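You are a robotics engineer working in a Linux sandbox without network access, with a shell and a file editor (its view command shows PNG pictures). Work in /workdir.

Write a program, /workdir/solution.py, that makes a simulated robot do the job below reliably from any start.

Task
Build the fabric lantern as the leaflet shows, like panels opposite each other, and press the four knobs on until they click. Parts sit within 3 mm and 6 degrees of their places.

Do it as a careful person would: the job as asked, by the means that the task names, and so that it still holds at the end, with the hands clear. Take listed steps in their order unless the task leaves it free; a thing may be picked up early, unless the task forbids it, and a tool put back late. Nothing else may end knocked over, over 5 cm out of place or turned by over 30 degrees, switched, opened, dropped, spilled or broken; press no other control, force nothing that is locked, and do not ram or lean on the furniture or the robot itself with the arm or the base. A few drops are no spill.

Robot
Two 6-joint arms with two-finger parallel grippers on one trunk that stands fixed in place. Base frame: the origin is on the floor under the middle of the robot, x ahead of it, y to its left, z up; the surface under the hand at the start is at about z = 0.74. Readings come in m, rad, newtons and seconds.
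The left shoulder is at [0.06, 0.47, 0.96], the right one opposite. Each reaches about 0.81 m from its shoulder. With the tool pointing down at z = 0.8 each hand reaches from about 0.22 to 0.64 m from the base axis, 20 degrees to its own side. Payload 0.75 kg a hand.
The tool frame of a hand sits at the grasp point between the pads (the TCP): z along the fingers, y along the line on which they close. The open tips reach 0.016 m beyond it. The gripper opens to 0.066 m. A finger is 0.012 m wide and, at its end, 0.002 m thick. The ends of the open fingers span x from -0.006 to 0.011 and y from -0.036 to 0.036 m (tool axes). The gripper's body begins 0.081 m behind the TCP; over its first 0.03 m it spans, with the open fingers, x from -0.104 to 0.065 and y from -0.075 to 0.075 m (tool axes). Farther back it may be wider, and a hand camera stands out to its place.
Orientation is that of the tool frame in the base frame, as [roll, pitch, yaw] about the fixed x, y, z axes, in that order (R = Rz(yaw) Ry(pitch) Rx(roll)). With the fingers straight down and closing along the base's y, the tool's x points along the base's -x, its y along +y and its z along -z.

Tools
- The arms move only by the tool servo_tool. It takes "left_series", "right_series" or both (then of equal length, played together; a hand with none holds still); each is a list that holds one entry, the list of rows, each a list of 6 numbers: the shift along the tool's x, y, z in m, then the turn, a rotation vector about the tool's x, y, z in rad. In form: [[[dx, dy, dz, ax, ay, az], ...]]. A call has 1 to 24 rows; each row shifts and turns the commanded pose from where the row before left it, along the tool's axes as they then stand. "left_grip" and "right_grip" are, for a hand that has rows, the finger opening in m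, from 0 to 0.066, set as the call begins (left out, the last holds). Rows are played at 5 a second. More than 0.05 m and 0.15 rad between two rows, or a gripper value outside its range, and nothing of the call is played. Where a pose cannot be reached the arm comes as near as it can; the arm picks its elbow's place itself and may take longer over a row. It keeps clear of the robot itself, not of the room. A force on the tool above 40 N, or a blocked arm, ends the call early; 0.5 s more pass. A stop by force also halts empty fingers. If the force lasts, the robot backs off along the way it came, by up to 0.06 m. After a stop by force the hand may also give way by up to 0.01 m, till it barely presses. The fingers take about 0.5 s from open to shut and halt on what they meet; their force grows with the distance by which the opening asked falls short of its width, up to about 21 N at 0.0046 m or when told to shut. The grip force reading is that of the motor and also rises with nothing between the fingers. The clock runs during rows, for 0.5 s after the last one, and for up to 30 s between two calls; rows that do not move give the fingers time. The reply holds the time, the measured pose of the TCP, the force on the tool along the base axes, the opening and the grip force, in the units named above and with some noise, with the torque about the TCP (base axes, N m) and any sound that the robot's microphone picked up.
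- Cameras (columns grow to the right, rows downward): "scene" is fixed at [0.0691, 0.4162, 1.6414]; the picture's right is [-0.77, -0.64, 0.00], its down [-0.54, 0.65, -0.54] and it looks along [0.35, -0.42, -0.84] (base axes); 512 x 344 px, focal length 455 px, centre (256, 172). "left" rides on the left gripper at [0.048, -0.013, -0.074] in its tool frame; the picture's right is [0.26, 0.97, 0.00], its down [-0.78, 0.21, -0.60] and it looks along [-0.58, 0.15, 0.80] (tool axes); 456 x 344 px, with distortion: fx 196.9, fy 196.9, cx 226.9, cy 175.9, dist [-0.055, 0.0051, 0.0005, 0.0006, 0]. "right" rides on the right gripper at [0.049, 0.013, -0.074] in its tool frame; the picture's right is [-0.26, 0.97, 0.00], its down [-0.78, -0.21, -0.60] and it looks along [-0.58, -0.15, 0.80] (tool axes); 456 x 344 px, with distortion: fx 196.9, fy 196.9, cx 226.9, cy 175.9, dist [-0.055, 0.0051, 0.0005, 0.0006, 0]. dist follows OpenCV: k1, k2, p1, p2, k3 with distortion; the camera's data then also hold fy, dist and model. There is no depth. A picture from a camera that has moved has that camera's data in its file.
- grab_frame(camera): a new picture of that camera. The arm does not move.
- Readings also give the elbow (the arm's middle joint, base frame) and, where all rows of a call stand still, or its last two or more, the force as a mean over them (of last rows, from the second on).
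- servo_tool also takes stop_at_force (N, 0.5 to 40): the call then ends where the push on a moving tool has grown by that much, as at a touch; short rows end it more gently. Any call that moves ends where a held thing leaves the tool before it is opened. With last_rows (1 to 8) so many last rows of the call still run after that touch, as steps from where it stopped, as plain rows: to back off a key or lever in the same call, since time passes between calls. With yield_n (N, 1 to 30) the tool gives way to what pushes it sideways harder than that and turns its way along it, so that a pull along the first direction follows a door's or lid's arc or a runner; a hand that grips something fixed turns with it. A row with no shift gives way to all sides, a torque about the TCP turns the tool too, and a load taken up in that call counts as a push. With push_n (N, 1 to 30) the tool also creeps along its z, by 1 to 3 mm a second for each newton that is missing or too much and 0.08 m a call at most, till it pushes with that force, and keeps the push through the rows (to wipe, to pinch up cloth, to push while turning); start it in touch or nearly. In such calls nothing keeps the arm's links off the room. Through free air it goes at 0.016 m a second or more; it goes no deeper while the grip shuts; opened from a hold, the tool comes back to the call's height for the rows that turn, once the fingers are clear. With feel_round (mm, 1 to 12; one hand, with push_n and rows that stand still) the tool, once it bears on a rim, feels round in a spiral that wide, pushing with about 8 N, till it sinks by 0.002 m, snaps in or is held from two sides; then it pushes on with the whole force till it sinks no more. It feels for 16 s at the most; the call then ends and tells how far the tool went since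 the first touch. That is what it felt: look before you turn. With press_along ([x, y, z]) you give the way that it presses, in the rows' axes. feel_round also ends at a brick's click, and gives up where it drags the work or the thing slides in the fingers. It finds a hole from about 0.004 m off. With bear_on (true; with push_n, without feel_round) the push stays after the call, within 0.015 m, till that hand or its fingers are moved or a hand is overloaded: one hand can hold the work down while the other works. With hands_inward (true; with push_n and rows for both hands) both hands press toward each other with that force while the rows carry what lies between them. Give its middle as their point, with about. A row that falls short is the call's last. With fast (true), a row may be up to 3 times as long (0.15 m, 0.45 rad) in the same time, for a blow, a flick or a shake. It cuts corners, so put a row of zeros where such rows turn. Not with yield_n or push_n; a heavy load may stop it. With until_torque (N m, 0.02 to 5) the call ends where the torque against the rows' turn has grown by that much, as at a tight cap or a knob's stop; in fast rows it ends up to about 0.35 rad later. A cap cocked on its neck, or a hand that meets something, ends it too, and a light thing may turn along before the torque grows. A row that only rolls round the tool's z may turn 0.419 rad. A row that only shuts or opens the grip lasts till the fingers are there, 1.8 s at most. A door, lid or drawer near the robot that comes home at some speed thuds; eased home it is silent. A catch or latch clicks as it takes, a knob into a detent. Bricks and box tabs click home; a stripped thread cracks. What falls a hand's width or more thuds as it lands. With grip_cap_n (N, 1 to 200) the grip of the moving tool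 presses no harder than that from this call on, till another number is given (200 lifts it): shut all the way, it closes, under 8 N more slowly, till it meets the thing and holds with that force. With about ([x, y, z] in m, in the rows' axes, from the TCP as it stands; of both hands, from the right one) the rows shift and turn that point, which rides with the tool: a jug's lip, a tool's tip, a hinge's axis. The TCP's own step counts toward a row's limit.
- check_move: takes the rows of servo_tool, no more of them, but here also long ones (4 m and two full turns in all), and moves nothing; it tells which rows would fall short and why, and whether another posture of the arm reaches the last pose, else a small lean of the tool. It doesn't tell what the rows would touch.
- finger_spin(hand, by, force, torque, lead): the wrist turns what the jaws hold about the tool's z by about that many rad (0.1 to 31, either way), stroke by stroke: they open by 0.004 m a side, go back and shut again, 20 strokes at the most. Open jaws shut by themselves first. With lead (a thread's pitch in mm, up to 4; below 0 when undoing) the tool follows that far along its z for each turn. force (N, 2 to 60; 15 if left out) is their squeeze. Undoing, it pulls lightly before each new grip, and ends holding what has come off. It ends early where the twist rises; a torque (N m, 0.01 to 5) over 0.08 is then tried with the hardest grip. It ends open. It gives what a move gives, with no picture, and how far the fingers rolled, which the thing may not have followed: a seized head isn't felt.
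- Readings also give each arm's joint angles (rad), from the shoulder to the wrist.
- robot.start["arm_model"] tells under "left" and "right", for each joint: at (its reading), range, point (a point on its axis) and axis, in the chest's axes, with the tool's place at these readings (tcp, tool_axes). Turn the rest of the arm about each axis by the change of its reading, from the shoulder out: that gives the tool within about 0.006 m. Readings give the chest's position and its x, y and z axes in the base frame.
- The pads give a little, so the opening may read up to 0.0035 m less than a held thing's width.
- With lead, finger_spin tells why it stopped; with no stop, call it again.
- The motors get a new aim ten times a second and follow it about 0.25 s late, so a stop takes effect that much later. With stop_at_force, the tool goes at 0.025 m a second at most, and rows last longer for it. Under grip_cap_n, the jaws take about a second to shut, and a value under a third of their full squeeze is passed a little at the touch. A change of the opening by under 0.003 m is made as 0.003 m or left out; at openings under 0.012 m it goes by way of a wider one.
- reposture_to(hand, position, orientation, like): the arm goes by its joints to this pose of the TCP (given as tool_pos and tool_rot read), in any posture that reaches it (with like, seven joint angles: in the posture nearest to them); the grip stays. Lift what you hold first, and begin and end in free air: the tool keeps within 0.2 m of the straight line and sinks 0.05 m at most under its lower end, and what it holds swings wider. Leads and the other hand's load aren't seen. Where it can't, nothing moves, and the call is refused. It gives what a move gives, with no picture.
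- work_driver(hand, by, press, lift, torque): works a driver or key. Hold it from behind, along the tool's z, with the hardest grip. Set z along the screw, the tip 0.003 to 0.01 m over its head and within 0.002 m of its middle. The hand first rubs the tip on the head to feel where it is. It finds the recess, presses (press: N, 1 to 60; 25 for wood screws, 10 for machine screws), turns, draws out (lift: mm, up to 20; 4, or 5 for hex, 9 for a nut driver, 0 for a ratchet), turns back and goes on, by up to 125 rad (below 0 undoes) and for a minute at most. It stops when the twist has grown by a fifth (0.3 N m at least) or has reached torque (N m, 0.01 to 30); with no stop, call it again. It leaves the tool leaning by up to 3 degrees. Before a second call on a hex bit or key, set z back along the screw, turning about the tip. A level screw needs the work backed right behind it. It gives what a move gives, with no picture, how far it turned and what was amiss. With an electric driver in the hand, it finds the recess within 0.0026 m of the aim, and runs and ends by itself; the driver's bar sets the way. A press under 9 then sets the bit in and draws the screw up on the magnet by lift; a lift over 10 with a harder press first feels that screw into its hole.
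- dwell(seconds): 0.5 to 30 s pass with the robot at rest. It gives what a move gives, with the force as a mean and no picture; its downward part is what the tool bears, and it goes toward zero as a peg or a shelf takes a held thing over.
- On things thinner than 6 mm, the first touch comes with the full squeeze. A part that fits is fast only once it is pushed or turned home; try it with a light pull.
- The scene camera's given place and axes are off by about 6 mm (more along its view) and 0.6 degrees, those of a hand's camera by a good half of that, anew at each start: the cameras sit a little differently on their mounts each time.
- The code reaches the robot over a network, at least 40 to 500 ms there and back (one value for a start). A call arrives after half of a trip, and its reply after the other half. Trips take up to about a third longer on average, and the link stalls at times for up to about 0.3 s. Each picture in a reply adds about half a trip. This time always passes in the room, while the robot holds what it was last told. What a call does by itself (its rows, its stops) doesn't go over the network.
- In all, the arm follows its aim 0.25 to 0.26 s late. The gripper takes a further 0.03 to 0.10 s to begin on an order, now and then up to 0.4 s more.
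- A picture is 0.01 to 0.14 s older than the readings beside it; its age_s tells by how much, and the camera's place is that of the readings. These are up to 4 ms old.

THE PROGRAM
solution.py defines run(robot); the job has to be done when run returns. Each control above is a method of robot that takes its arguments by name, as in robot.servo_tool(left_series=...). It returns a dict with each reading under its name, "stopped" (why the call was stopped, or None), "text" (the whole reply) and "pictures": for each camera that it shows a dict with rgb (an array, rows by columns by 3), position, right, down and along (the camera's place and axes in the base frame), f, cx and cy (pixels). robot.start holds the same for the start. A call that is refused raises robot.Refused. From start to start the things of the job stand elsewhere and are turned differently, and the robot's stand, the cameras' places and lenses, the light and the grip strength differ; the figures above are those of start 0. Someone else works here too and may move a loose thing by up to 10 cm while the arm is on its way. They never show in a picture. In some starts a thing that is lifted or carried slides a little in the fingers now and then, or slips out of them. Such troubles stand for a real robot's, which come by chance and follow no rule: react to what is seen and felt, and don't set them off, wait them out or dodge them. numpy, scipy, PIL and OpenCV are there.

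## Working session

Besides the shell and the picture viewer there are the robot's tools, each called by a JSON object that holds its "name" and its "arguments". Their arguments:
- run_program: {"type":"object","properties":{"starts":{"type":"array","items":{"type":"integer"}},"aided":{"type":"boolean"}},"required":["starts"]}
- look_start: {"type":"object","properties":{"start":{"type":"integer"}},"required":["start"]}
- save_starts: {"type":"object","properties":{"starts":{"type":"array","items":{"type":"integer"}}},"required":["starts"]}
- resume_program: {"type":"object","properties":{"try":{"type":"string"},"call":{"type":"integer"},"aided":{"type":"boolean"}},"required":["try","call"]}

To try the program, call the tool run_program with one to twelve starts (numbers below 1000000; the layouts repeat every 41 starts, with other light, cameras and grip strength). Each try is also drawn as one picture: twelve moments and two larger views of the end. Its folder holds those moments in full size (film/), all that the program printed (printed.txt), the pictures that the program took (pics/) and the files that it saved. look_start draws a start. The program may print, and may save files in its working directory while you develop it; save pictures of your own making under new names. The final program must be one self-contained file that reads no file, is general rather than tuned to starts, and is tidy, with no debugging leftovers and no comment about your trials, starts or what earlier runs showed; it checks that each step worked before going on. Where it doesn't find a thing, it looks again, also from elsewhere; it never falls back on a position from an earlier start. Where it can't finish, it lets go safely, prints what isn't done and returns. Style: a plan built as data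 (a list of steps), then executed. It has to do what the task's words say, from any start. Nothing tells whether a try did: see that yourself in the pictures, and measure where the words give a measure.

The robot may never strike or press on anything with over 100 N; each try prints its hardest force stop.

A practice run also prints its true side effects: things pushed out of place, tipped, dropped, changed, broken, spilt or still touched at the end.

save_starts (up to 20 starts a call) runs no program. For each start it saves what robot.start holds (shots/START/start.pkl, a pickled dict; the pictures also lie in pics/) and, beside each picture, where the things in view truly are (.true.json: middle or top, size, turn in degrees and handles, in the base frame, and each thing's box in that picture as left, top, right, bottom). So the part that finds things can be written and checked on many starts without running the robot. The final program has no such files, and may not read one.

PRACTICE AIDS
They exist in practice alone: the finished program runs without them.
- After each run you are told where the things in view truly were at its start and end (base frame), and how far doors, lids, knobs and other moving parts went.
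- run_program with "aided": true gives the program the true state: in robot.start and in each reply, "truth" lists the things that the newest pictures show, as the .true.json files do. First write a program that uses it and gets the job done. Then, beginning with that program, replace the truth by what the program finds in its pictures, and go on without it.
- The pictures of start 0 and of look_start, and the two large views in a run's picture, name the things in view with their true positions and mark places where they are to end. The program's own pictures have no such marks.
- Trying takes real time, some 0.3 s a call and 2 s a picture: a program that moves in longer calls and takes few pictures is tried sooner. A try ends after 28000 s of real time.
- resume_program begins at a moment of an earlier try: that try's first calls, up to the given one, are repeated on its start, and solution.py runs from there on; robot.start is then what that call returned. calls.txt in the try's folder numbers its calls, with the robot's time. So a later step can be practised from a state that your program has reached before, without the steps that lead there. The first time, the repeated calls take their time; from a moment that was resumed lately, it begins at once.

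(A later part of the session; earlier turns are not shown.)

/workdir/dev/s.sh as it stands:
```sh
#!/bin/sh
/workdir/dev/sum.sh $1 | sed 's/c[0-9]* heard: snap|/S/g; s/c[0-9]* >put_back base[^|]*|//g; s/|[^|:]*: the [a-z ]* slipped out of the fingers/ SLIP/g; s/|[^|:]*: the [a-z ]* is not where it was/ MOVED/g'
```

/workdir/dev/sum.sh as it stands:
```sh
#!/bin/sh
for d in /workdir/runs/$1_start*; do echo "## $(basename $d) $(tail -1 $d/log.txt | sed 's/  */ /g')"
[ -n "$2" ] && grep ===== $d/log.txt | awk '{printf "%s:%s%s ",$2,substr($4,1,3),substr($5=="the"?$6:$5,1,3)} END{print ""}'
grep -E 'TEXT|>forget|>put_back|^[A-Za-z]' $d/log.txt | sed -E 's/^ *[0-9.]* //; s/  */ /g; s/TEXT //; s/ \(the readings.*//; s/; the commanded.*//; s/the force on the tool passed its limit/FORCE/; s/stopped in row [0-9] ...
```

```bash
cd /workdir; ls runs | tail -3; cat dev/build.sh; dev/s.sh 040 | cut -c1-220 | head -120
```

```text
040_start212
040_start213
040_start214
#!/bin/sh
# build.sh [final | python snippet to append]
cd /workdir
if [ "$1" = final ]; then cat src/*.py | grep -v 'self.last = ' > solution.py; else { cat src/*.py; } | sed 's/Builder\.\([a-z_]*\)\([,)]\)/(lambda *a: Builder.\1(*a))\2/' > solution.py; cat dev/wrap.py >> solution.py; echo "$1" >> solution.py; fi
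python -c "import solution" && wc -l solution.py
## 040_start1005 1070.8 c563 real 1428 cpu 106
c38 >forget knob[281. 3. 749.] MOVED|SSSSThe lantern is built.|
## 040_start200 1054.2 c586 real 1422 cpu 109
c40 >forget cup[ 250. -191. 750.] MOVED|c195 left hand out of reach, approached as far as the arm can: row 1 (row 1: the arm can't take that pose from|c449 left hand out of reach, approached as far as the arm can: row 1 
## 040_start205 1126.5 c595 real 1544 cpu 104
SSSSThe lantern is built.|
## 040_start206 1038.5 c545 real 1399 cpu 97
SSSSThe lantern is built.|
## 040_start207 1182.4 c595 real 1609 cpu 112
c198 >forget knob[ 344. -234. 749.]|c364 (right hand): the held thing left the tool SLIP|SSSSThe lantern is built.|
## 040_start208  983.3 c566 real 1385 cpu 91
SSSSThe lantern is built.|
## 040_start209 1004.5 c557 real 1412 cpu 114
c105 (right hand): the held thing left the tool|c106 >forget base[472. -36. 758.] SLIP|SSSSThe lantern is built.|
## 040_start210 1144.9 c556 real 1574 cpu 97
SSSSThe lantern is built.|
## 040_start211  986.6 c555 real 1430 cpu 107
SSSSThe lantern is built.|
## 040_start212  904.1 c524 real 1327 cpu 95
SSSSThe lantern is built.|
## 040_start213 1049.9 c557 real 1486 cpu 106
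c75 (right hand): the held thing left the tool|c76 >forget cup[477. -85. 839.] SLIP|c181 left hand out of reach, approached as far as the arm can: row 1 (row 1: the arm can't take that pose from|c221 left hand out of rea
## 040_start214  960.5 c516 real 1312 cpu 96
set the cup into the base: there is no way to move the cup|c82 >forget candle[261. 100. 769.] MOVED|SSSSThe lantern is built.|
```

```bash
cd /workdir; dev/build.sh final; grep -n "self.last\b\|truth\|open(\|pickle\|imwrite\|savefig\|np.save\|np.load" solution.py; grep -n -i "trial\|earlier run\|start [0-9]\|debug\|TODO" solution.py; python -m pyflakes solution.py 2>/dev/null | head; sed -n 1,140p solution.py
```

```text
2250 solution.py
"""Builds the fabric lantern with two soft arms and their hand cameras.

Every picture is matched against solid models of the parts. One Kalman filter holds the poses of the
parts together with the errors of the arms and cameras, so looking at the work also calibrates the robot.
The job itself is the list PLAN at the end of this file. Shapes are given in mm, all else in m and rad.
"""
import contextlib
import functools
import itertools
from collections import namedtuple

import cv2
import numpy as np
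from numpy.linalg import norm
from scipy.optimize import linear_sum_assignment
from scipy.sparse.csgraph import dijkstra
from scipy.spatial import ConvexHull
from scipy.spatial.distance import cdist
from scipy.spatial.transform import Rotation

MM = 0.001
TABLE, SIDE_WALL = 0.74, 0.655
QUARTER = np.pi / 2
DOWN = np.array([0, 0, -1.0])
RANDOM = np.random.default_rng(0)


class Trouble(Exception):
    """An action did not work out; the step may be tried again."""


# ---------------------------------------------------------------------------------------------- geometry

def pose(shift=(0, 0, 0), turn=(0, 0, 0)):
    """A 4 x 4 pose from a shift and a rotation vector."""
    T = np.eye(4)
    T[:3, :3] = cv2.Rodrigues(np.array(turn, float))[0]
    T[:3, 3] = shift
    return T


def turn_x(angle):
    return pose(turn=(angle, 0, 0))


def turn_y(angle):
    return pose(turn=(0, angle, 0))


def turn_z(angle):
    return pose(turn=(0, 0, angle))


def up(height):
    return pose((0, 0, height))


def nudge(twist):
    return pose(twist[:3], twist[3:])


def twist_of(T):
    """The inverse of nudge."""
    if np.trace(T) > 3.9999:
        turn = np.array([T[2, 1] - T[1, 2], T[0, 2] - T[2, 0], T[1, 0] - T[0, 1]]) / 2
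    else:
        turn = cv2.Rodrigues(T[:3, :3])[0].ravel()
    return np.concatenate([T[:3, 3], turn])


def inv(T):
    U = np.eye(4)
    U[:3, :3] = T[:3, :3].T
    U[:3, 3] = -T[:3, 3] @ T[:3, :3]
    return U


def apply(T, points):
    return np.asarray(points) @ T[:3, :3].T + T[:3, 3]


def adjoint(T):
    """Carries a twist from the frame T into the frame that T is given in."""
    x, y, z = T[:3, 3]
    A = np.zeros((6, 6))
    A[:3, :3] = A[3:, 3:] = T[:3, :3]
    A[:3, 3:] = np.array([[0, -z, y], [z, 0, -x], [-y, x, 0]]) @ T[:3, :3]
    return A


def unit(v):
    return v / np.maximum(norm(v, axis=-1, keepdims=True), 1e-12)


def between(A, B, share):
    return A @ nudge(share * twist_of(inv(A) @ B))


def heading(T):
    return np.arctan2(T[1, 0] - T[0, 1], T[0, 0] + T[1, 1])


def bearing(T):
    """The direction in which the z axis leans."""
    return np.arctan2(T[1, 2], T[0, 2])


def tilt(T):
    return np.arccos(np.clip(T[2, 2], -1, 1))


def is_lying(T):
    return abs(T[2, 2]) < 0.8


def on_table(x, y, yaw=0.0):
    return pose((x, y, TABLE), (0, 0, yaw))


# -------------------------------------------------------------------------------------------- kinematics

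UPPER_ARM, FOREARM, HAND, ELBOW_BEND = 0.30586, 0.3, 0.1998, 0.19598
JOINT_LOW = np.array([-1.2, -1.2, 0.6, -1.9, 0.2, -2.95])
JOINT_HIGH = np.array([1.7, 1.18, 2.6, 1.9, 2.13, 2.95])
TOOL_DOWN = turn_y(np.pi)


def shoulder(side):
    """side is +1 for the left arm and -1 for the right."""
    return np.array([0.06, 0.47 * side, 0.96])


def arm_frames(side, q, stretch=(0, 0)):
    """The poses of the forearm (at the elbow) and of the tool."""
    upper = pose(shoulder(side), (0, 0, -side * q[0])) @ turn_y(q[1] + ELBOW_BEND)
    fore = upper @ pose((0, 0, UPPER_ARM + stretch[0]), (0, q[2] - ELBOW_BEND, 0))
    wrist = fore @ pose((0, 0, FOREARM + stretch[1]), (0, 0, -side * q[3])) @ turn_y(q[4])
    return fore, wrist @ pose((0, 0, HAND), (0, 0, -side * q[5]))
```

```bash
cd /workdir; cat src/j_plan.py; wc -l src/*.py
```

```text
# -------------------------------------------------------------------------------------------------- plan

Step = namedtuple("Step", "text action arguments needed", defaults=[(), True])
POST_TOP = BASE_TOP + POST_LENGTH
POST_SEATS = [Seat(POST, (-SOCKET, -SOCKET, BASE_TOP), turns) for turns in (1, 2, 0, 3)]
KNOB_SEATS = [Seat(KNOB, (-SOCKET, -SOCKET, POST_TOP + PLATE + KNOB_TRAVEL), turns) for turns in (2, 1, 3, 0)]
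PLAN = [
    Step("find all parts", Builder.survey),
    Step("lay the base between the arms", Builder.bring_base),
    Step("set the cup into the base", Builder.fit, [Seat(CUP, (0, 0, 18))]),
    Step("set the candle into the cup", Builder.fit, [Seat(CANDLE, (0, 0, 21))]),
    Step("clear the space around the base", Builder.clear_work_space, needed=False),
    *(Step(f"stand post {number} in its socket", Builder.fit, [seat]) for number, seat in enumerate(POST_SEATS, 1)),
    *(Step(f"slide {kind.name} {number} into the grooves", Builder.fit, [Seat(kind, (0, -SOCKET, BASE_TOP), side)])
      for kind, sides in ((RED_PANEL, (1, 3)), (CREAM_PANEL, (0, 2))) for number, side in enumerate(sides, 1)),
    Step("lay the top frame on the pins", Builder.fit, [Seat(TOP, (0, 0, POST_TOP), 1)]),
    *(Step(text.format(number), action, [seat]) for number, seat in enumerate(KNOB_SEATS, 1)
      for text, action in (("set knob {} on its pin", Builder.fit), ("press knob {} until it clicks", Builder.press))),
    Step("check the finished lantern", Builder.inspect),
    Step("take the hands away", Builder.withdraw),
]
ATTEMPTS = 6


def carry_out(builder, step):
    """Tries a step until it works, and tells whether it did."""
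    for attempt in range(ATTEMPTS):
        builder.whim = min(attempt, 3)
        try:
            builder.recover()
            step.action(builder, *step.arguments)
            return True
        except Trouble as trouble:
            print(f"{step.text}: {trouble}")
    return False


def run(robot):
    builder = Builder(robot)
    for number, step in enumerate(PLAN):
        if not carry_out(builder, step) and step.needed:
            carry_out(builder, PLAN[-1])
            print("Not done: " + "; ".join(left.text for left in PLAN[number:-1]))
            return
    print("The lantern is built.")
   176 src/a_geometry.py
   152 src/b_shapes.py
   127 src/c_picture.py
   293 src/d_frames.py
   122 src/e_finding.py
   273 src/f_world.py
   332 src/g_arm.py
   225 src/h_planning.py
   504 src/i_builder.py
    47 src/j_plan.py
  2251 total
```

{"name": "run_program", "arguments": {"starts": [215,216,217,218,219,220,221,222,223,224,225,226], "aided": false}}

```text
start 215: the program ran to its end; ended at 1041 s after 543 calls; force stops 0; side effects: none; picture: runs/041_start215/film.png
truly, at the start (base frame, m): lantern base middle [0.361, -0.003, 0.752], turned -92.0 degrees; brass candle cup middle [0.326, -0.256, 0.75], turned 3.0 degrees; battery candle middle [0.288, -0.383, 0.769], turned 123.0 degrees; grooved post middle [0.477, 0.329, 0.835], turned -178.0 degrees; red lantern panel middle [0.454, -0.252, 0.815], turned 8.0 degrees; grooved post middle [0.479, 0.277, 0.835], turned 92.0 degrees; cream lantern panel middle [0.46, -0.294, 0.815], turned 8.0 degrees; grooved post middle [0.481, 0.225, 0.835], turned 92.0 degrees; red lantern panel middle [0.467, -0.341, 0.815], turned 8.0 degrees; grooved post middle [0.483, 0.173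, 0.835], turned -178.0 degrees; cream lantern panel middle [0.475, -0.395, 0.815], turned 8.0 degrees; lantern top frame middle [0.34, 0.227, 0.768], turned 4.0 degrees; red knob middle [0.404, 0.108, 0.749], turned -74.0 degrees; red knob middle [0.237, -0.239, 0.749], turned 73.0 degrees; red knob middle [0.565, -0.038, 0.749], turned -111.0 degrees; red knob middle [0.544, 0.049, 0.749], turned -172.0 degrees
truly, at the end (base frame, m): lantern base middle [0.29, -0.072, 0.752], turned -68.0 degrees; brass candle cup middle [0.29, -0.072, 0.767], turned -75.0 degrees; battery candle middle [0.29, -0.072, 0.79], turned 169.0 degrees; grooved post middle [0.355, -0.1, 0.835], turned 112.0 degrees; grooved post middle [0.262, -0.137, 0.835], turned 22.0 degrees; red lantern panel middle [0.308, -0.118, 0.833], turned 22.0 degrees; cream lantern panel middle [0.243, -0.09, 0.833], turned 112.0 degrees; lantern top frame middle [0.29, -0.072, 0.932], turned -159.0 degrees; red knob middle [0.355, -0.1, 0.923], turned -155.0 degrees; red knob middle [0.262, -0.137, 0.923], turned -81.0 degrees; red knob middle [0.225, -0.044, 0.923], turned 136.0 degrees; panel block middle [0.464, -0.321, 0.752], turned -82.0 degrees
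set knob 1 on its pin: the knob is not where it was
The lantern is built.

start 216: the program ran to its end; ended at 911 s after 523 calls; force stops 0; side effects: none; picture: runs/041_start216/film.png
truly, at the start (base frame, m): lantern base middle [0.534, 0.039, 0.752], turned 3.0 degrees; brass candle cup middle [0.559, -0.211, 0.75], turned -61.0 degrees; battery candle middle [0.3, -0.297, 0.769], turned 157.0 degrees; grooved post middle [0.548, 0.324, 0.835], turned -178.0 degrees; red lantern panel middle [0.438, -0.165, 0.815], turned -9.0 degrees; grooved post middle [0.55, 0.272, 0.835], turned 92.0 degrees; cream lantern panel middle [0.431, -0.206, 0.815], turned -9.0 degrees; grooved post middle [0.552, 0.22, 0.835], turned 92.0 degrees; red lantern panel middle [0.423, -0.254, 0.815], turned -9.0 degrees; grooved post middle [0.553, 0.168, 0.835], turned -178.0 degrees; cream lantern panel middle [0.415, -0.307, 0.815], turned -9.0 degrees; lantern top frame middle [0.379, 0.226, 0.768], turned -156.0 degrees; red knob middle [0.33, 0.086, 0.749], turned -154.0 degrees; red knob middle [0.559, -0.112, 0.749], turned 23.0 degrees; red knob middle [0.369, 0.362, 0.749], turned 87.0 degrees; red knob middle [0.266, -0.115, 0.749], turned 43.0 degrees
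truly, at the end (base frame, m): lantern base middle [0.302, -0.07, 0.752], turned -66.0 degrees; grooved post middle [0.326, -0.003, 0.835], turned -156.0 degrees; red lantern panel middle [0.28, -0.024, 0.833], turned 24.0 degrees; grooved post middle [0.235, -0.045, 0.836], turned -66.0 degrees; cream lantern panel middle [0.347, -0.049, 0.833], turned 114.0 degrees; grooved post middle [0.276, -0.136, 0.836], turned 24.0 degrees; red lantern panel middle [0.322, -0.115, 0.833], turned 24.0 degrees; grooved post middle [0.368, -0.095, 0.835], turned 116.0 degrees; cream lantern panel middle [0.256, -0.09, 0.833], turned 114.0 degrees; lantern top frame middle [0.301, -0.07, 0.932], turned 24.0 degrees; red knob middle [0.326, -0.003, 0.923], turned 153.0 degrees; red knob middle [0.276, -0.136, 0.923], turned 30.0 degrees; red knob middle [0.235, -0.045, 0.923], turned -9.0 degrees; panel block middle [0.427, -0.233, 0.752], turned -99.0 degrees
The lantern is built.

start 217: the program ran to its end; ended at 1092 s after 561 calls; force stops 0; side effects: none; picture: runs/041_start217/film.png
truly, at the start (base frame, m): lantern base middle [0.418, -0.068, 0.752], turned -74.0 degrees; brass candle cup middle [0.339, -0.366, 0.75], turned 108.0 degrees; battery candle middle [0.284, -0.035, 0.769], turned -78.0 degrees; grooved post middle [0.545, 0.256, 0.835], turned 175.0 degrees; red lantern panel middle [0.517, -0.249, 0.815], turned 2.0 degrees; grooved post middle [0.541, 0.204, 0.835], turned 85.0 degrees; cream lantern panel middle [0.518, -0.291, 0.815], turned 2.0 degrees; grooved post middle [0.537, 0.152, 0.835], turned 85.0 degrees; red lantern panel middle [0.52, -0.338, 0.815], turned 2.0 degrees; grooved post middle [0.533, 0.1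, 0.835], turned 175.0 degrees; cream lantern panel middle [0.522, -0.393, 0.815], turned 2.0 degrees; lantern top frame middle [0.384, 0.16, 0.768], turned -16.0 degrees; red knob middle [0.321, 0.306, 0.749], turned -80.0 degrees; red knob middle [0.408, -0.199, 0.749], turned 116.0 degrees; red knob middle [0.298, -0.179, 0.749], turned -170.0 degrees; red knob middle [0.251, -0.162, 0.749], turned 72.0 degrees
truly, at the end (base frame, m): lantern base middle [0.294, -0.068, 0.752], turned -69.0 degrees; grooved post middle [0.322, -0.004, 0.835], turned -159.0 degrees; red lantern panel middle [0.275, -0.022, 0.833], turned 21.0 degrees; grooved post middle [0.229, -0.04, 0.835], turned -69.0 degrees; cream lantern panel middle [0.341, -0.05, 0.833], turned 111.0 degrees; grooved post middle [0.265, -0.133, 0.835], turned 21.0 degrees; red lantern panel middle [0.312, -0.115, 0.833], turned 21.0 degrees; grooved post middle [0.358, -0.097, 0.835], turned 111.0 degrees; cream lantern panel middle [0.247, -0.087, 0.833], turned 112.0 degrees; lantern top frame middle [0.294, -0.068, 0.932], turned -159.0 degrees; red knob middle [0.229, -0.04, 0.923], turned -114.0 degrees; red knob middle [0.265, -0.133, 0.923], turned 177.0 degrees; red knob middle [0.359, -0.097, 0.923], turned -150.0 degrees; red knob middle [0.322, -0.004, 0.923], turned 110.0 degrees; panel block middle [0.519, -0.318, 0.752], turned -88.0 degrees
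lay the base between the arms: the base is not where it was
The lantern is built.

start 218: the program ran to its end; ended at 1036 s after 602 calls; force stops 0; side effects: none; picture: runs/041_start218/film.png
truly, at the start (base frame, m): lantern base middle [0.461, -0.014, 0.752], turned -22.0 degrees; brass candle cup middle [0.318, -0.211, 0.75], turned -173.0 degrees; battery candle middle [0.288, -0.121, 0.769], turned 127.0 degrees; grooved post middle [0.529, 0.283, 0.835], turned -168.0 degrees; red lantern panel middle [0.49, -0.255, 0.815], turned -27.0 degrees; grooved post middle [0.539, 0.232, 0.835], turned 102.0 degrees; cream lantern panel middle [0.471, -0.293, 0.815], turned -27.0 degrees; grooved post middle [0.55, 0.181, 0.835], turned 102.0 degrees; red lantern panel middle [0.449, -0.335, 0.815], turned -27.0 degrees; grooved post middle [0.56, 0.131, 0.835], turned -168.0 degrees; cream lantern panel middle [0.424, -0.383, 0.815], turned -27.0 degrees; lantern top frame middle [0.335, 0.265, 0.768], turned -143.0 degrees; red knob middle [0.447, 0.116, 0.749], turned 158.0 degrees; red knob middle [0.379, 0.107, 0.749], turned 128.0 degrees; red knob middle [0.447, -0.145, 0.749], turned -84.0 degrees; red knob middle [0.325, 0.051, 0.749], turned 158.0 degrees
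truly, at the end (base frame, m): lantern base middle [0.302, -0.069, 0.752], turned 21.0 degrees; grooved post middle [0.33, -0.005, 0.835], turned -160.0 degrees; red lantern panel middle [0.284, -0.023, 0.833], turned 22.0 degrees; grooved post middle [0.237, -0.041, 0.836], turned -69.0 degrees; cream lantern panel middle [0.348, -0.052, 0.833], turned 112.0 degrees; grooved post middle [0.274, -0.134, 0.835], turned 21.0 degrees; red lantern panel middle [0.32, -0.117, 0.833], turned 21.0 degrees; grooved post middle [0.366, -0.098, 0.836], turned 111.0 degrees; cream lantern panel middle [0.256, -0.088, 0.833], turned 112.0 degrees; lantern top frame middle [0.302, -0.069, 0.932], turned 21.0 degrees; red knob middle [0.33, -0.005, 0.923], turned 143.0 degrees; red knob middle [0.237, -0.042, 0.923], turned 110.0 degrees; red knob middle [0.366, -0.098, 0.923], turned -22.0 degrees; red knob middle [0.274, -0.134, 0.923], turned 110.0 degrees; panel block middle [0.458, -0.317, 0.752], turned -117.0 degrees
The lantern is built.

start 219: the program ran to its end; ended at 1164 s after 624 calls; force stops 0; side effects: none; picture: runs/041_start219/film.png
truly, at the start (base frame, m): lantern base middle [0.325, -0.014, 0.752], turned 0.0 degrees; brass candle cup middle [0.371, -0.291, 0.75], turned -72.0 degrees; battery candle middle [0.363, -0.176, 0.769], turned 136.0 degrees; grooved post middle [0.451, 0.295, 0.835], turned -178.0 degrees; red lantern panel middle [0.49, -0.242, 0.815], turned 1.0 degrees; grooved post middle [0.453, 0.243, 0.835], turned 92.0 degrees; cream lantern panel middle [0.491, -0.284, 0.815], turned 1.0 degrees; grooved post middle [0.456, 0.191, 0.835], turned 92.0 degrees; red lantern panel middle [0.492, -0.332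, 0.815], turned 1.0 degrees; grooved post middle [0.458, 0.139, 0.835], turned -178.0 degrees; cream lantern panel middle [0.493, -0.386, 0.815], turned 1.0 degrees; lantern top frame middle [0.329, 0.263, 0.768], turned 86.0 degrees; red knob middle [0.461, -0.068, 0.749], turned 150.0 degrees; red knob middle [0.522, 0.082, 0.749], turned 18.0 degrees; red knob middle [0.248, 0.145, 0.749], turned -53.0 degrees; red knob middle [0.566, 0.256, 0.749], turned -37.0 degrees
truly, at the end (base frame, m): lantern base middle [0.285, -0.074, 0.752], turned 23.0 degrees; brass candle cup middle [0.286, -0.074, 0.767], turned 164.0 degrees; battery candle middle [0.285, -0.074, 0.79], turned 139.0 degrees; grooved post middle [0.351, -0.1, 0.835], turned 113.0 degrees; grooved post middle [0.259, -0.139, 0.835], turned 23.0 degrees; cream lantern panel middle [0.331, -0.054, 0.833], turned 113.0 degrees; red lantern panel middle [0.305, -0.119, 0.833], turned 23.0 degrees; lantern top frame middle [0.286, -0.073, 0.932], turned -157.0 degrees; red knob middle [0.351, -0.1, 0.923], turned -144.0 degrees; red knob middle [0.259, -0.139, 0.923], turned -21.0 degrees; red knob middle [0.22, -0.047, 0.923], turned 131.0 degrees; red knob middle [0.312, -0.008, 0.923], turned -78.0 degrees; panel block middle [0.492, -0.311, 0.752], turned -89.0 degrees; post block middle [0.455, 0.218, 0.752], turned -88.0 degrees
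The lantern is built.

start 220: the program ran to its end; ended at 1110 s after 547 calls; force stops 0; side effects: none; picture: runs/041_start220/film.png
truly, at the start (base frame, m): lantern base middle [0.443, -0.102, 0.752], turned 102.0 degrees; brass candle cup middle [0.251, -0.069, 0.75], turned -5.0 degrees; battery candle middle [0.287, 0.009, 0.769], turned 28.0 degrees; grooved post middle [0.427, 0.303, 0.835], turned 176.0 degrees; red lantern panel middle [0.294, -0.277, 0.815], turned -9.0 degrees; grooved post middle [0.424, 0.251, 0.835], turned 86.0 degrees; cream lantern panel middle [0.287, -0.318, 0.815], turned -9.0 degrees; grooved post middle [0.42, 0.199, 0.835], turned 86.0 degrees; red lantern panel middle [0.279, -0.365, 0.815], turned -9.0 degrees; grooved post middle [0.417, 0.147, 0.835], turned 176.0 degrees; cream lantern panel middle [0.27, -0.419, 0.815], turned -9.0 degrees; lantern top frame middle [0.239, 0.215, 0.768], turned -102.0 degrees; red knob middle [0.386, 0.06, 0.749], turned -174.0 degrees; red knob middle [0.382, 0.013, 0.749], turned 16.0 degrees; red knob middle [0.558, 0.248, 0.749], turned 99.0 degrees; red knob middle [0.501, 0.228, 0.749], turned -63.0 degrees
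truly, at the end (base frame, m): lantern base middle [0.289, -0.067, 0.752], turned 111.0 degrees; grooved post middle [0.354, -0.095, 0.835], turned 112.0 degrees; red lantern panel middle [0.27, -0.02, 0.833], turned 22.0 degrees; grooved post middle [0.224, -0.039, 0.835], turned -68.0 degrees; cream lantern panel middle [0.336, -0.048, 0.833], turned 112.0 degrees; grooved post middle [0.317, -0.001, 0.835], turned -158.0 degrees; red lantern panel middle [0.308, -0.113, 0.833], turned 21.0 degrees; grooved post middle [0.261, -0.132, 0.835], turned 21.0 degrees; lantern top frame middle [0.289, -0.066, 0.932], turned 22.0 degrees; red knob middle [0.354, -0.095, 0.923], turned -97.0 degrees; red knob middle [0.261, -0.132, 0.923], turned 48.0 degrees; red knob middle [0.224, -0.039, 0.923], turned 23.0 degrees; red knob middle [0.317, -0.001, 0.923], turned -96.0 degrees; panel block middle [0.283, -0.345, 0.752], turned -99.0 degrees; post block middle [0.421, 0.226, 0.752], turned -94.0 degrees
The lantern is built.

start 221: the program ran to its end; ended at 1238 s after 612 calls; force stops 0; side effects: none; picture: runs/041_start221/film.png
truly, at the start (base frame, m): lantern base middle [0.472, -0.15, 0.752], turned 93.0 degrees; brass candle cup middle [0.297, -0.182, 0.75], turned 109.0 degrees; battery candle middle [0.583, 0.026, 0.769], turned -41.0 degrees; grooved post middle [0.496, 0.294, 0.835], turned -173.0 degrees; red lantern panel middle [0.413, -0.291, 0.815], turned 20.0 degrees; grooved post middle [0.502, 0.242, 0.835], turned 97.0 degrees; cream lantern panel middle [0.427, -0.33, 0.815], turned 20.0 degrees; grooved post middle [0.508, 0.191, 0.835], turned 97.0 degrees; red lantern panel middle [0.444, -0.375, 0.815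], turned 20.0 degrees; grooved post middle [0.515, 0.139, 0.835], turned -173.0 degrees; cream lantern panel middle [0.463, -0.426, 0.815], turned 20.0 degrees; lantern top frame middle [0.362, 0.218, 0.768], turned -102.0 degrees; red knob middle [0.497, -0.029, 0.749], turned 71.0 degrees; red knob middle [0.374, 0.075, 0.749], turned -79.0 degrees; red knob middle [0.293, 0.078, 0.749], turned -54.0 degrees; red knob middle [0.224, 0.115, 0.749], turned -134.0 degrees
truly, at the end (base frame, m): lantern base middle [0.292, -0.066, 0.752], turned 113.0 degrees; grooved post middle [0.357, -0.092, 0.835], turned 113.0 degrees; red lantern panel middle [0.272, -0.02, 0.833], turned 23.0 degrees; grooved post middle [0.266, -0.132, 0.836], turned 23.0 degrees; grooved post middle [0.226, -0.04, 0.835], turned -67.0 degrees; red lantern panel middle [0.311, -0.112, 0.833], turned 23.0 degrees; grooved post middle [0.318, -0.001, 0.835], turned -157.0 degrees; cream lantern panel middle [0.338, -0.047, 0.833], turned 113.0 degrees; lantern top frame middle [0.292, -0.066, 0.932], turned 23.0 degrees; red knob middle [0.318, -0.001, 0.923], turned -93.0 degrees; red knob middle [0.266, -0.131, 0.923], turned -71.0 degrees; red knob middle [0.226, -0.04, 0.923], turned -39.0 degrees; panel block middle [0.437, -0.356, 0.752], turned -70.0 degrees
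The lantern is built.

start 222: the program ran to its end; ended at 1027 s after 597 calls; force stops 0; side effects: none; picture: runs/041_start222/film.png
truly, at the start (base frame, m): lantern base middle [0.504, 0.018, 0.752], turned 17.0 degrees; brass candle cup middle [0.295, -0.202, 0.75], turned -38.0 degrees; battery candle middle [0.579, -0.106, 0.769], turned 21.0 degrees; grooved post middle [0.565, 0.308, 0.835], turned -178.0 degrees; red lantern panel middle [0.431, -0.244, 0.815], turned 10.0 degrees; grooved post middle [0.567, 0.256, 0.835], turned 92.0 degrees; cream lantern panel middle [0.438, -0.285, 0.815], turned 10.0 degrees; grooved post middle [0.57, 0.204, 0.835], turned 92.0 degrees; red lantern panel middle [0.446, -0.332, 0.815], turned 10.0 degrees; grooved post middle [0.572, 0.152, 0.835], turned -178.0 degrees; cream lantern panel middle [0.456, -0.386, 0.815], turned 10.0 degrees; lantern top frame middle [0.431, 0.236, 0.768], turned -74.0 degrees; red knob middle [0.497, 0.366, 0.749], turned -57.0 degrees; red knob middle [0.374, -0.08, 0.749], turned -121.0 degrees; red knob middle [0.277, 0.26, 0.749], turned 109.0 degrees; red knob middle [0.334, -0.274, 0.749], turned 30.0 degrees
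truly, at the end (base frame, m): lantern base middle [0.307, -0.071, 0.752], turned -64.0 degrees; brass candle cup middle [0.307, -0.071, 0.767], turned -54.0 degrees; battery candle middle [0.307, -0.071, 0.79], turned 19.0 degrees; grooved post middle [0.33, -0.004, 0.836], turned -154.0 degrees; red lantern panel middle [0.285, -0.026, 0.833], turned 26.0 degrees; grooved post middle [0.24, -0.048, 0.835], turned -64.0 degrees; cream lantern panel middle [0.352, -0.049, 0.833], turned 116.0 degrees; grooved post middle [0.284, -0.137, 0.836], turned 26.0 degrees; red lantern panel middle [0.329, -0.116, 0.833], turned 26.0 degrees; grooved post middle [0.374, -0.094, 0.835], turned 116.0 degrees; cream lantern panel middle [0.262, -0.092, 0.833], turned 116.0 degrees; lantern top frame middle [0.307, -0.071, 0.932], turned 26.0 degrees; red knob middle [0.33, -0.004, 0.923], turned -99.0 degrees; red knob middle [0.284, -0.137, 0.923], turned -40.0 degrees; red knob middle [0.24, -0.048, 0.923], turned -59.0 degrees; red knob middle [0.374, -0.094, 0.923], turned 84.0 degrees
The lantern is built.

start 223: the program ran to its end; ended at 1209 s after 578 calls; force stops 0; side effects: none; picture: runs/041_start223/film.png
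truly, at the start (base frame, m): lantern base middle [0.435, -0.016, 0.752], turned -90.0 degrees; brass candle cup middle [0.26, -0.152, 0.75], turned -170.0 degrees; battery candle middle [0.308, -0.063, 0.769], turned -5.0 degrees; grooved post middle [0.552, 0.344, 0.835], turned 149.0 degrees; red lantern panel middle [0.43, -0.262, 0.815], turned -22.0 degrees; grooved post middle [0.526, 0.299, 0.835], turned 59.0 degrees; cream lantern panel middle [0.414, -0.3, 0.815], turned -22.0 degrees; grooved post middle [0.499, 0.255, 0.835], turned 59.0 degrees; red lantern panel middle [0.396, -0.345, 0.815], turned -22.0 degrees; grooved post middle [0.473, 0.21, 0.835], turned 149.0 degrees; cream lantern panel middle [0.376, -0.395, 0.815], turned -22.0 degrees; lantern top frame middle [0.323, 0.292, 0.768], turned 85.0 degrees; red knob middle [0.265, 0.008, 0.749], turned -47.0 degrees; red knob middle [0.319, -0.004, 0.749], turned -67.0 degrees; red knob middle [0.381, 0.122, 0.749], turned -117.0 degrees; red knob middle [0.41, -0.141, 0.749], turned -178.0 degrees
truly, at the end (base frame, m): lantern base middle [0.291, -0.071, 0.752], turned -68.0 degrees; battery candle middle [0.291, -0.071, 0.79], turned -12.0 degrees; grooved post middle [0.356, -0.1, 0.836], turned 112.0 degrees; red lantern panel middle [0.272, -0.025, 0.833], turned 22.0 degrees; grooved post middle [0.226, -0.044, 0.836], turned -68.0 degrees; cream lantern panel middle [0.337, -0.053, 0.833], turned 111.0 degrees; grooved post middle [0.319, -0.006, 0.835], turned -159.0 degrees; red lantern panel middle [0.309, -0.118, 0.833], turned 22.0 degrees; grooved post middle [0.263, -0.136, 0.835], turned 22.0 degrees; cream lantern panel middle [0.245, -0.09, 0.833], turned 112.0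 degrees; lantern top frame middle [0.291, -0.071, 0.932], turned -158.0 degrees; red knob middle [0.263, -0.136, 0.923], turned 35.0 degrees; red knob middle [0.356, -0.099, 0.923], turned -7.0 degrees; red knob middle [0.226, -0.044, 0.923], turned -136.0 degrees; red knob middle [0.319, -0.006, 0.923], turned -155.0 degrees; panel block middle [0.404, -0.325, 0.752], turned -112.0 degrees
The lantern is built.

start 224: the program ran to its end; ended at 894 s after 523 calls; force stops 0; side effects: none; picture: runs/041_start224/film.png
truly, at the start (base frame, m): lantern base middle [0.43, -0.101, 0.752], turned 29.0 degrees; brass candle cup middle [0.285, -0.274, 0.75], turned 47.0 degrees; battery candle middle [0.435, -0.252, 0.769], turned 68.0 degrees; grooved post middle [0.574, 0.29, 0.835], turned 179.0 degrees; red lantern panel middle [0.539, -0.275, 0.815], turned 7.0 degrees; grooved post middle [0.573, 0.238, 0.835], turned 89.0 degrees; cream lantern panel middle [0.544, -0.317, 0.815], turned 7.0 degrees; grooved post middle [0.572, 0.186, 0.835], turned 89.0 degrees; red lantern panel middle [0.55, -0.364, 0.815], turned 7.0 degrees; grooved post middle [0.571, 0.134, 0.835], turned 179.0 degrees; cream lantern panel middle [0.557, -0.418, 0.815], turned 7.0 degrees; lantern top frame middle [0.429, 0.18, 0.768], turned -149.0 degrees; red knob middle [0.292, 0.092, 0.749], turned -98.0 degrees; red knob middle [0.501, 0.034, 0.749], turned -57.0 degrees; red knob middle [0.37, 0.027, 0.749], turned -87.0 degrees; red knob middle [0.559, -0.054, 0.749], turned 61.0 degrees
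truly, at the end (base frame, m): lantern base middle [0.296, -0.071, 0.752], turned 23.0 degrees; brass candle cup middle [0.296, -0.071, 0.767], turned 60.0 degrees; battery candle middle [0.296, -0.071, 0.79], turned 91.0 degrees; grooved post middle [0.322, -0.005, 0.835], turned -157.0 degrees; red lantern panel middle [0.276, -0.025, 0.833], turned 23.0 degrees; grooved post middle [0.23, -0.045, 0.836], turned -67.0 degrees; cream lantern panel middle [0.25, -0.09, 0.833], turned 113.0 degrees; grooved post middle [0.27, -0.136, 0.836], turned 23.0 degrees; red lantern panel middle [0.316, -0.117, 0.833], turned 23.0 degrees; grooved post middle [0.362, -0.097, 0.836], turned 113.0 degrees; cream lantern panel middle [0.342, -0.05, 0.833], turned 113.0 degrees; lantern top frame middle [0.297, -0.071, 0.932], turned 24.0 degrees; red knob middle [0.23, -0.045, 0.923], turned 10.0 degrees; red knob middle [0.322, -0.005, 0.923], turned -82.0 degrees; red knob middle [0.362, -0.097, 0.923], turned -40.0 degrees; red knob middle [0.27, -0.136, 0.923], turned 83.0 degrees
The lantern is built.

start 225: the program ran to its end; ended at 963 s after 530 calls; force stops 0; side effects: none; picture: runs/041_start225/film.png
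truly, at the start (base frame, m): lantern base middle [0.406, -0.011, 0.752], turned -137.0 degrees; brass candle cup middle [0.241, -0.28, 0.75], turned 154.0 degrees; battery candle middle [0.25, -0.02, 0.769], turned 12.0 degrees; grooved post middle [0.54, 0.296, 0.835], turned 173.0 degrees; red lantern panel middle [0.43, -0.212, 0.815], turned -14.0 degrees; grooved post middle [0.534, 0.244, 0.835], turned 83.0 degrees; cream lantern panel middle [0.42, -0.252, 0.815], turned -14.0 degrees; grooved post middle [0.529, 0.193, 0.835], turned 83.0 degrees; red lantern panel middle [0.408, -0.299, 0.815], turned -14.0 degrees; grooved post middle [0.523, 0.141, 0.835], turned 173.0 degrees; cream lantern panel middle [0.395, -0.351, 0.815], turned -14.0 degrees; lantern top frame middle [0.331, 0.246, 0.768], turned -174.0 degrees; red knob middle [0.269, 0.107, 0.749], turned -79.0 degrees; red knob middle [0.451, 0.121, 0.749], turned -18.0 degrees; red knob middle [0.22, 0.078, 0.749], turned 86.0 degrees; red knob middle [0.455, 0.375, 0.749], turned -8.0 degrees
truly, at the end (base frame, m): lantern base middle [0.291, -0.075, 0.752], turned -156.0 degrees; brass candle cup middle [0.291, -0.076, 0.767], turned 100.0 degrees; battery candle middle [0.291, -0.075, 0.79], turned 66.0 degrees; grooved post middle [0.316, -0.009, 0.835], turned -156.0 degrees; red lantern panel middle [0.271, -0.03, 0.833], turned 24.0 degrees; grooved post middle [0.225, -0.05, 0.836], turned -66.0 degrees; cream lantern panel middle [0.337, -0.054, 0.833], turned 114.0 degrees; grooved post middle [0.266, -0.141, 0.835], turned 24.0 degrees; red lantern panel middle [0.312, -0.121, 0.833], turned 24.0 degrees; grooved post middle [0.357, -0.1, 0.835], turned 114.0 degrees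; cream lantern panel middle [0.245, -0.096, 0.833], turned 114.0 degrees; lantern top frame middle [0.291, -0.075, 0.932], turned 24.0 degrees; red knob middle [0.225, -0.05, 0.923], turned 59.0 degrees; red knob middle [0.357, -0.1, 0.923], turned -55.0 degrees; red knob middle [0.316, -0.009, 0.923], turned -3.0 degrees; red knob middle [0.266, -0.141, 0.923], turned 177.0 degrees
The lantern is built.

start 226: the program ran to its end; ended at 1029 s after 596 calls; force stops 0; side effects: none; picture: runs/041_start226/film.png
truly, at the start (base frame, m): lantern base middle [0.457, -0.099, 0.752], turned -2.0 degrees; brass candle cup middle [0.261, -0.335, 0.75], turned -104.0 degrees; battery candle middle [0.385, -0.272, 0.769], turned 157.0 degrees; grooved post middle [0.593, 0.152, 0.835], turned 175.0 degrees; red lantern panel middle [0.535, -0.233, 0.815], turned 13.0 degrees; grooved post middle [0.589, 0.1, 0.835], turned 85.0 degrees; cream lantern panel middle [0.544, -0.273, 0.815], turned 13.0 degrees; grooved post middle [0.584, 0.048, 0.835], turned 85.0 degrees; red lantern panel middle [0.555, -0.32, 0.815], turned 13.0 degrees; grooved post middle [0.58, -0.003, 0.835], turned 175.0 degrees; cream lantern panel middle [0.567, -0.373, 0.815], turned 13.0 degrees; lantern top frame middle [0.509, 0.301, 0.768], turned -68.0 degrees; red knob middle [0.283, -0.01, 0.749], turned 114.0 degrees; red knob middle [0.463, 0.011, 0.749], turned 22.0 degrees; red knob middle [0.268, -0.224, 0.749], turned -41.0 degrees; red knob middle [0.409, 0.124, 0.749], turned 1.0 degrees
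truly, at the end (base frame, m): lantern base middle [0.293, -0.077, 0.752], turned 21.0 degrees; grooved post middle [0.321, -0.013, 0.836], turned -159.0 degrees; red lantern panel middle [0.274, -0.031, 0.833], turned 21.0 degrees; grooved post middle [0.228, -0.049, 0.836], turned -69.0 degrees; cream lantern panel middle [0.339, -0.06, 0.833], turned 111.0 degrees; grooved post middle [0.264, -0.143, 0.835], turned 21.0 degrees; red lantern panel middle [0.31, -0.125, 0.833], turned 22.0 degrees; grooved post middle [0.357, -0.106, 0.835], turned 111.0 degrees; lantern top frame middle [0.292, -0.077, 0.932], turned -159.0 degrees; red knob middle [0.357, -0.106, 0.923], turned -173.0 degrees; red knob middle [0.321, -0.013, 0.923], turned 17.0 degrees; red knob middle [0.264, -0.143, 0.923], turned 20.0 degrees; red knob middle [0.228, -0.049, 0.923], turned -30.0 degrees; panel block middle [0.55, -0.3, 0.752], turned -77.0 degrees
The lantern is built.
```

```bash
cd /workdir; for d in runs/041_*; do echo "## $d"; cat $d/printed.txt | cut -c1-200; done
```

```text
## runs/041_start215
set knob 1 on its pin: the knob is not where it was
The lantern is built.
## runs/041_start216
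The lantern is built.
## runs/041_start217
lay the base between the arms: the base is not where it was
The lantern is built.
## runs/041_start218
The lantern is built.
## runs/041_start219
The lantern is built.
## runs/041_start220
The lantern is built.
## runs/041_start221
The lantern is built.
## runs/041_start222
The lantern is built.
## runs/041_start223
The lantern is built.
## runs/041_start224
The lantern is built.
## runs/041_start225
The lantern is built.
## runs/041_start226
The lantern is built.
```

```bash
cd /workdir; ls runs/041_start215 runs/041_start215/film; ls runs/041_start215/pics | tail -12; ls runs/041_start215/pics | wc -l; tail -30 runs/041_start215/calls.txt | cut -c1-200; python -c "
from PIL import Image
print(Image.open('runs/041_start215/film.png').size)"
```

```text
runs/041_start215:
calls.txt
film
film.png
pics
printed.txt
solution.py

runs/041_start215/film:
00_0s.png
01_38s.png
02_84s.png
03_120s.png
04_176s.png
05_252s.png
06_351s.png
07_490s.png
08_673s.png
09_790s.png
10_930s.png
11_1041s.png
577_right.json
577_right.png
578_left.json
578_left.png
580_left.json
580_left.png
584_right.json
584_right.png
594_right.json
594_right.png
596_right.json
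596_right.png
350
514 987.4 s grab_frame
515 987.9 s grab_frame
516 990.5 s servo_tool
517 992.6 s servo_tool
518 992.9 s grab_frame
519 993.5 s grab_frame
520 995.0 s servo_tool
521 996.3 s servo_tool
522 998.3 s servo_tool
523 1000.5 s servo_tool
524 1000.7 s grab_frame
525 1001.3 s grab_frame
526 1004.5 s servo_tool
527 1004.7 s grab_frame
528 1011.8 s servo_tool
529 1012.9 s servo_tool
530 1016.9 s servo_tool
531 1017.2 s grab_frame
532 1018.7 s servo_tool
533 1021.6 s servo_tool
534 1023.0 s servo_tool
535 1024.3 s servo_tool
536 1025.5 s servo_tool
537 1027.5 s servo_tool
538 1028.6 s servo_tool
539 1032.4 s servo_tool
540 1032.6 s grab_frame
541 1036.2 s servo_tool
542 1036.5 s grab_frame
543 1040.7 s servo_tool
(1280, 1000)
```

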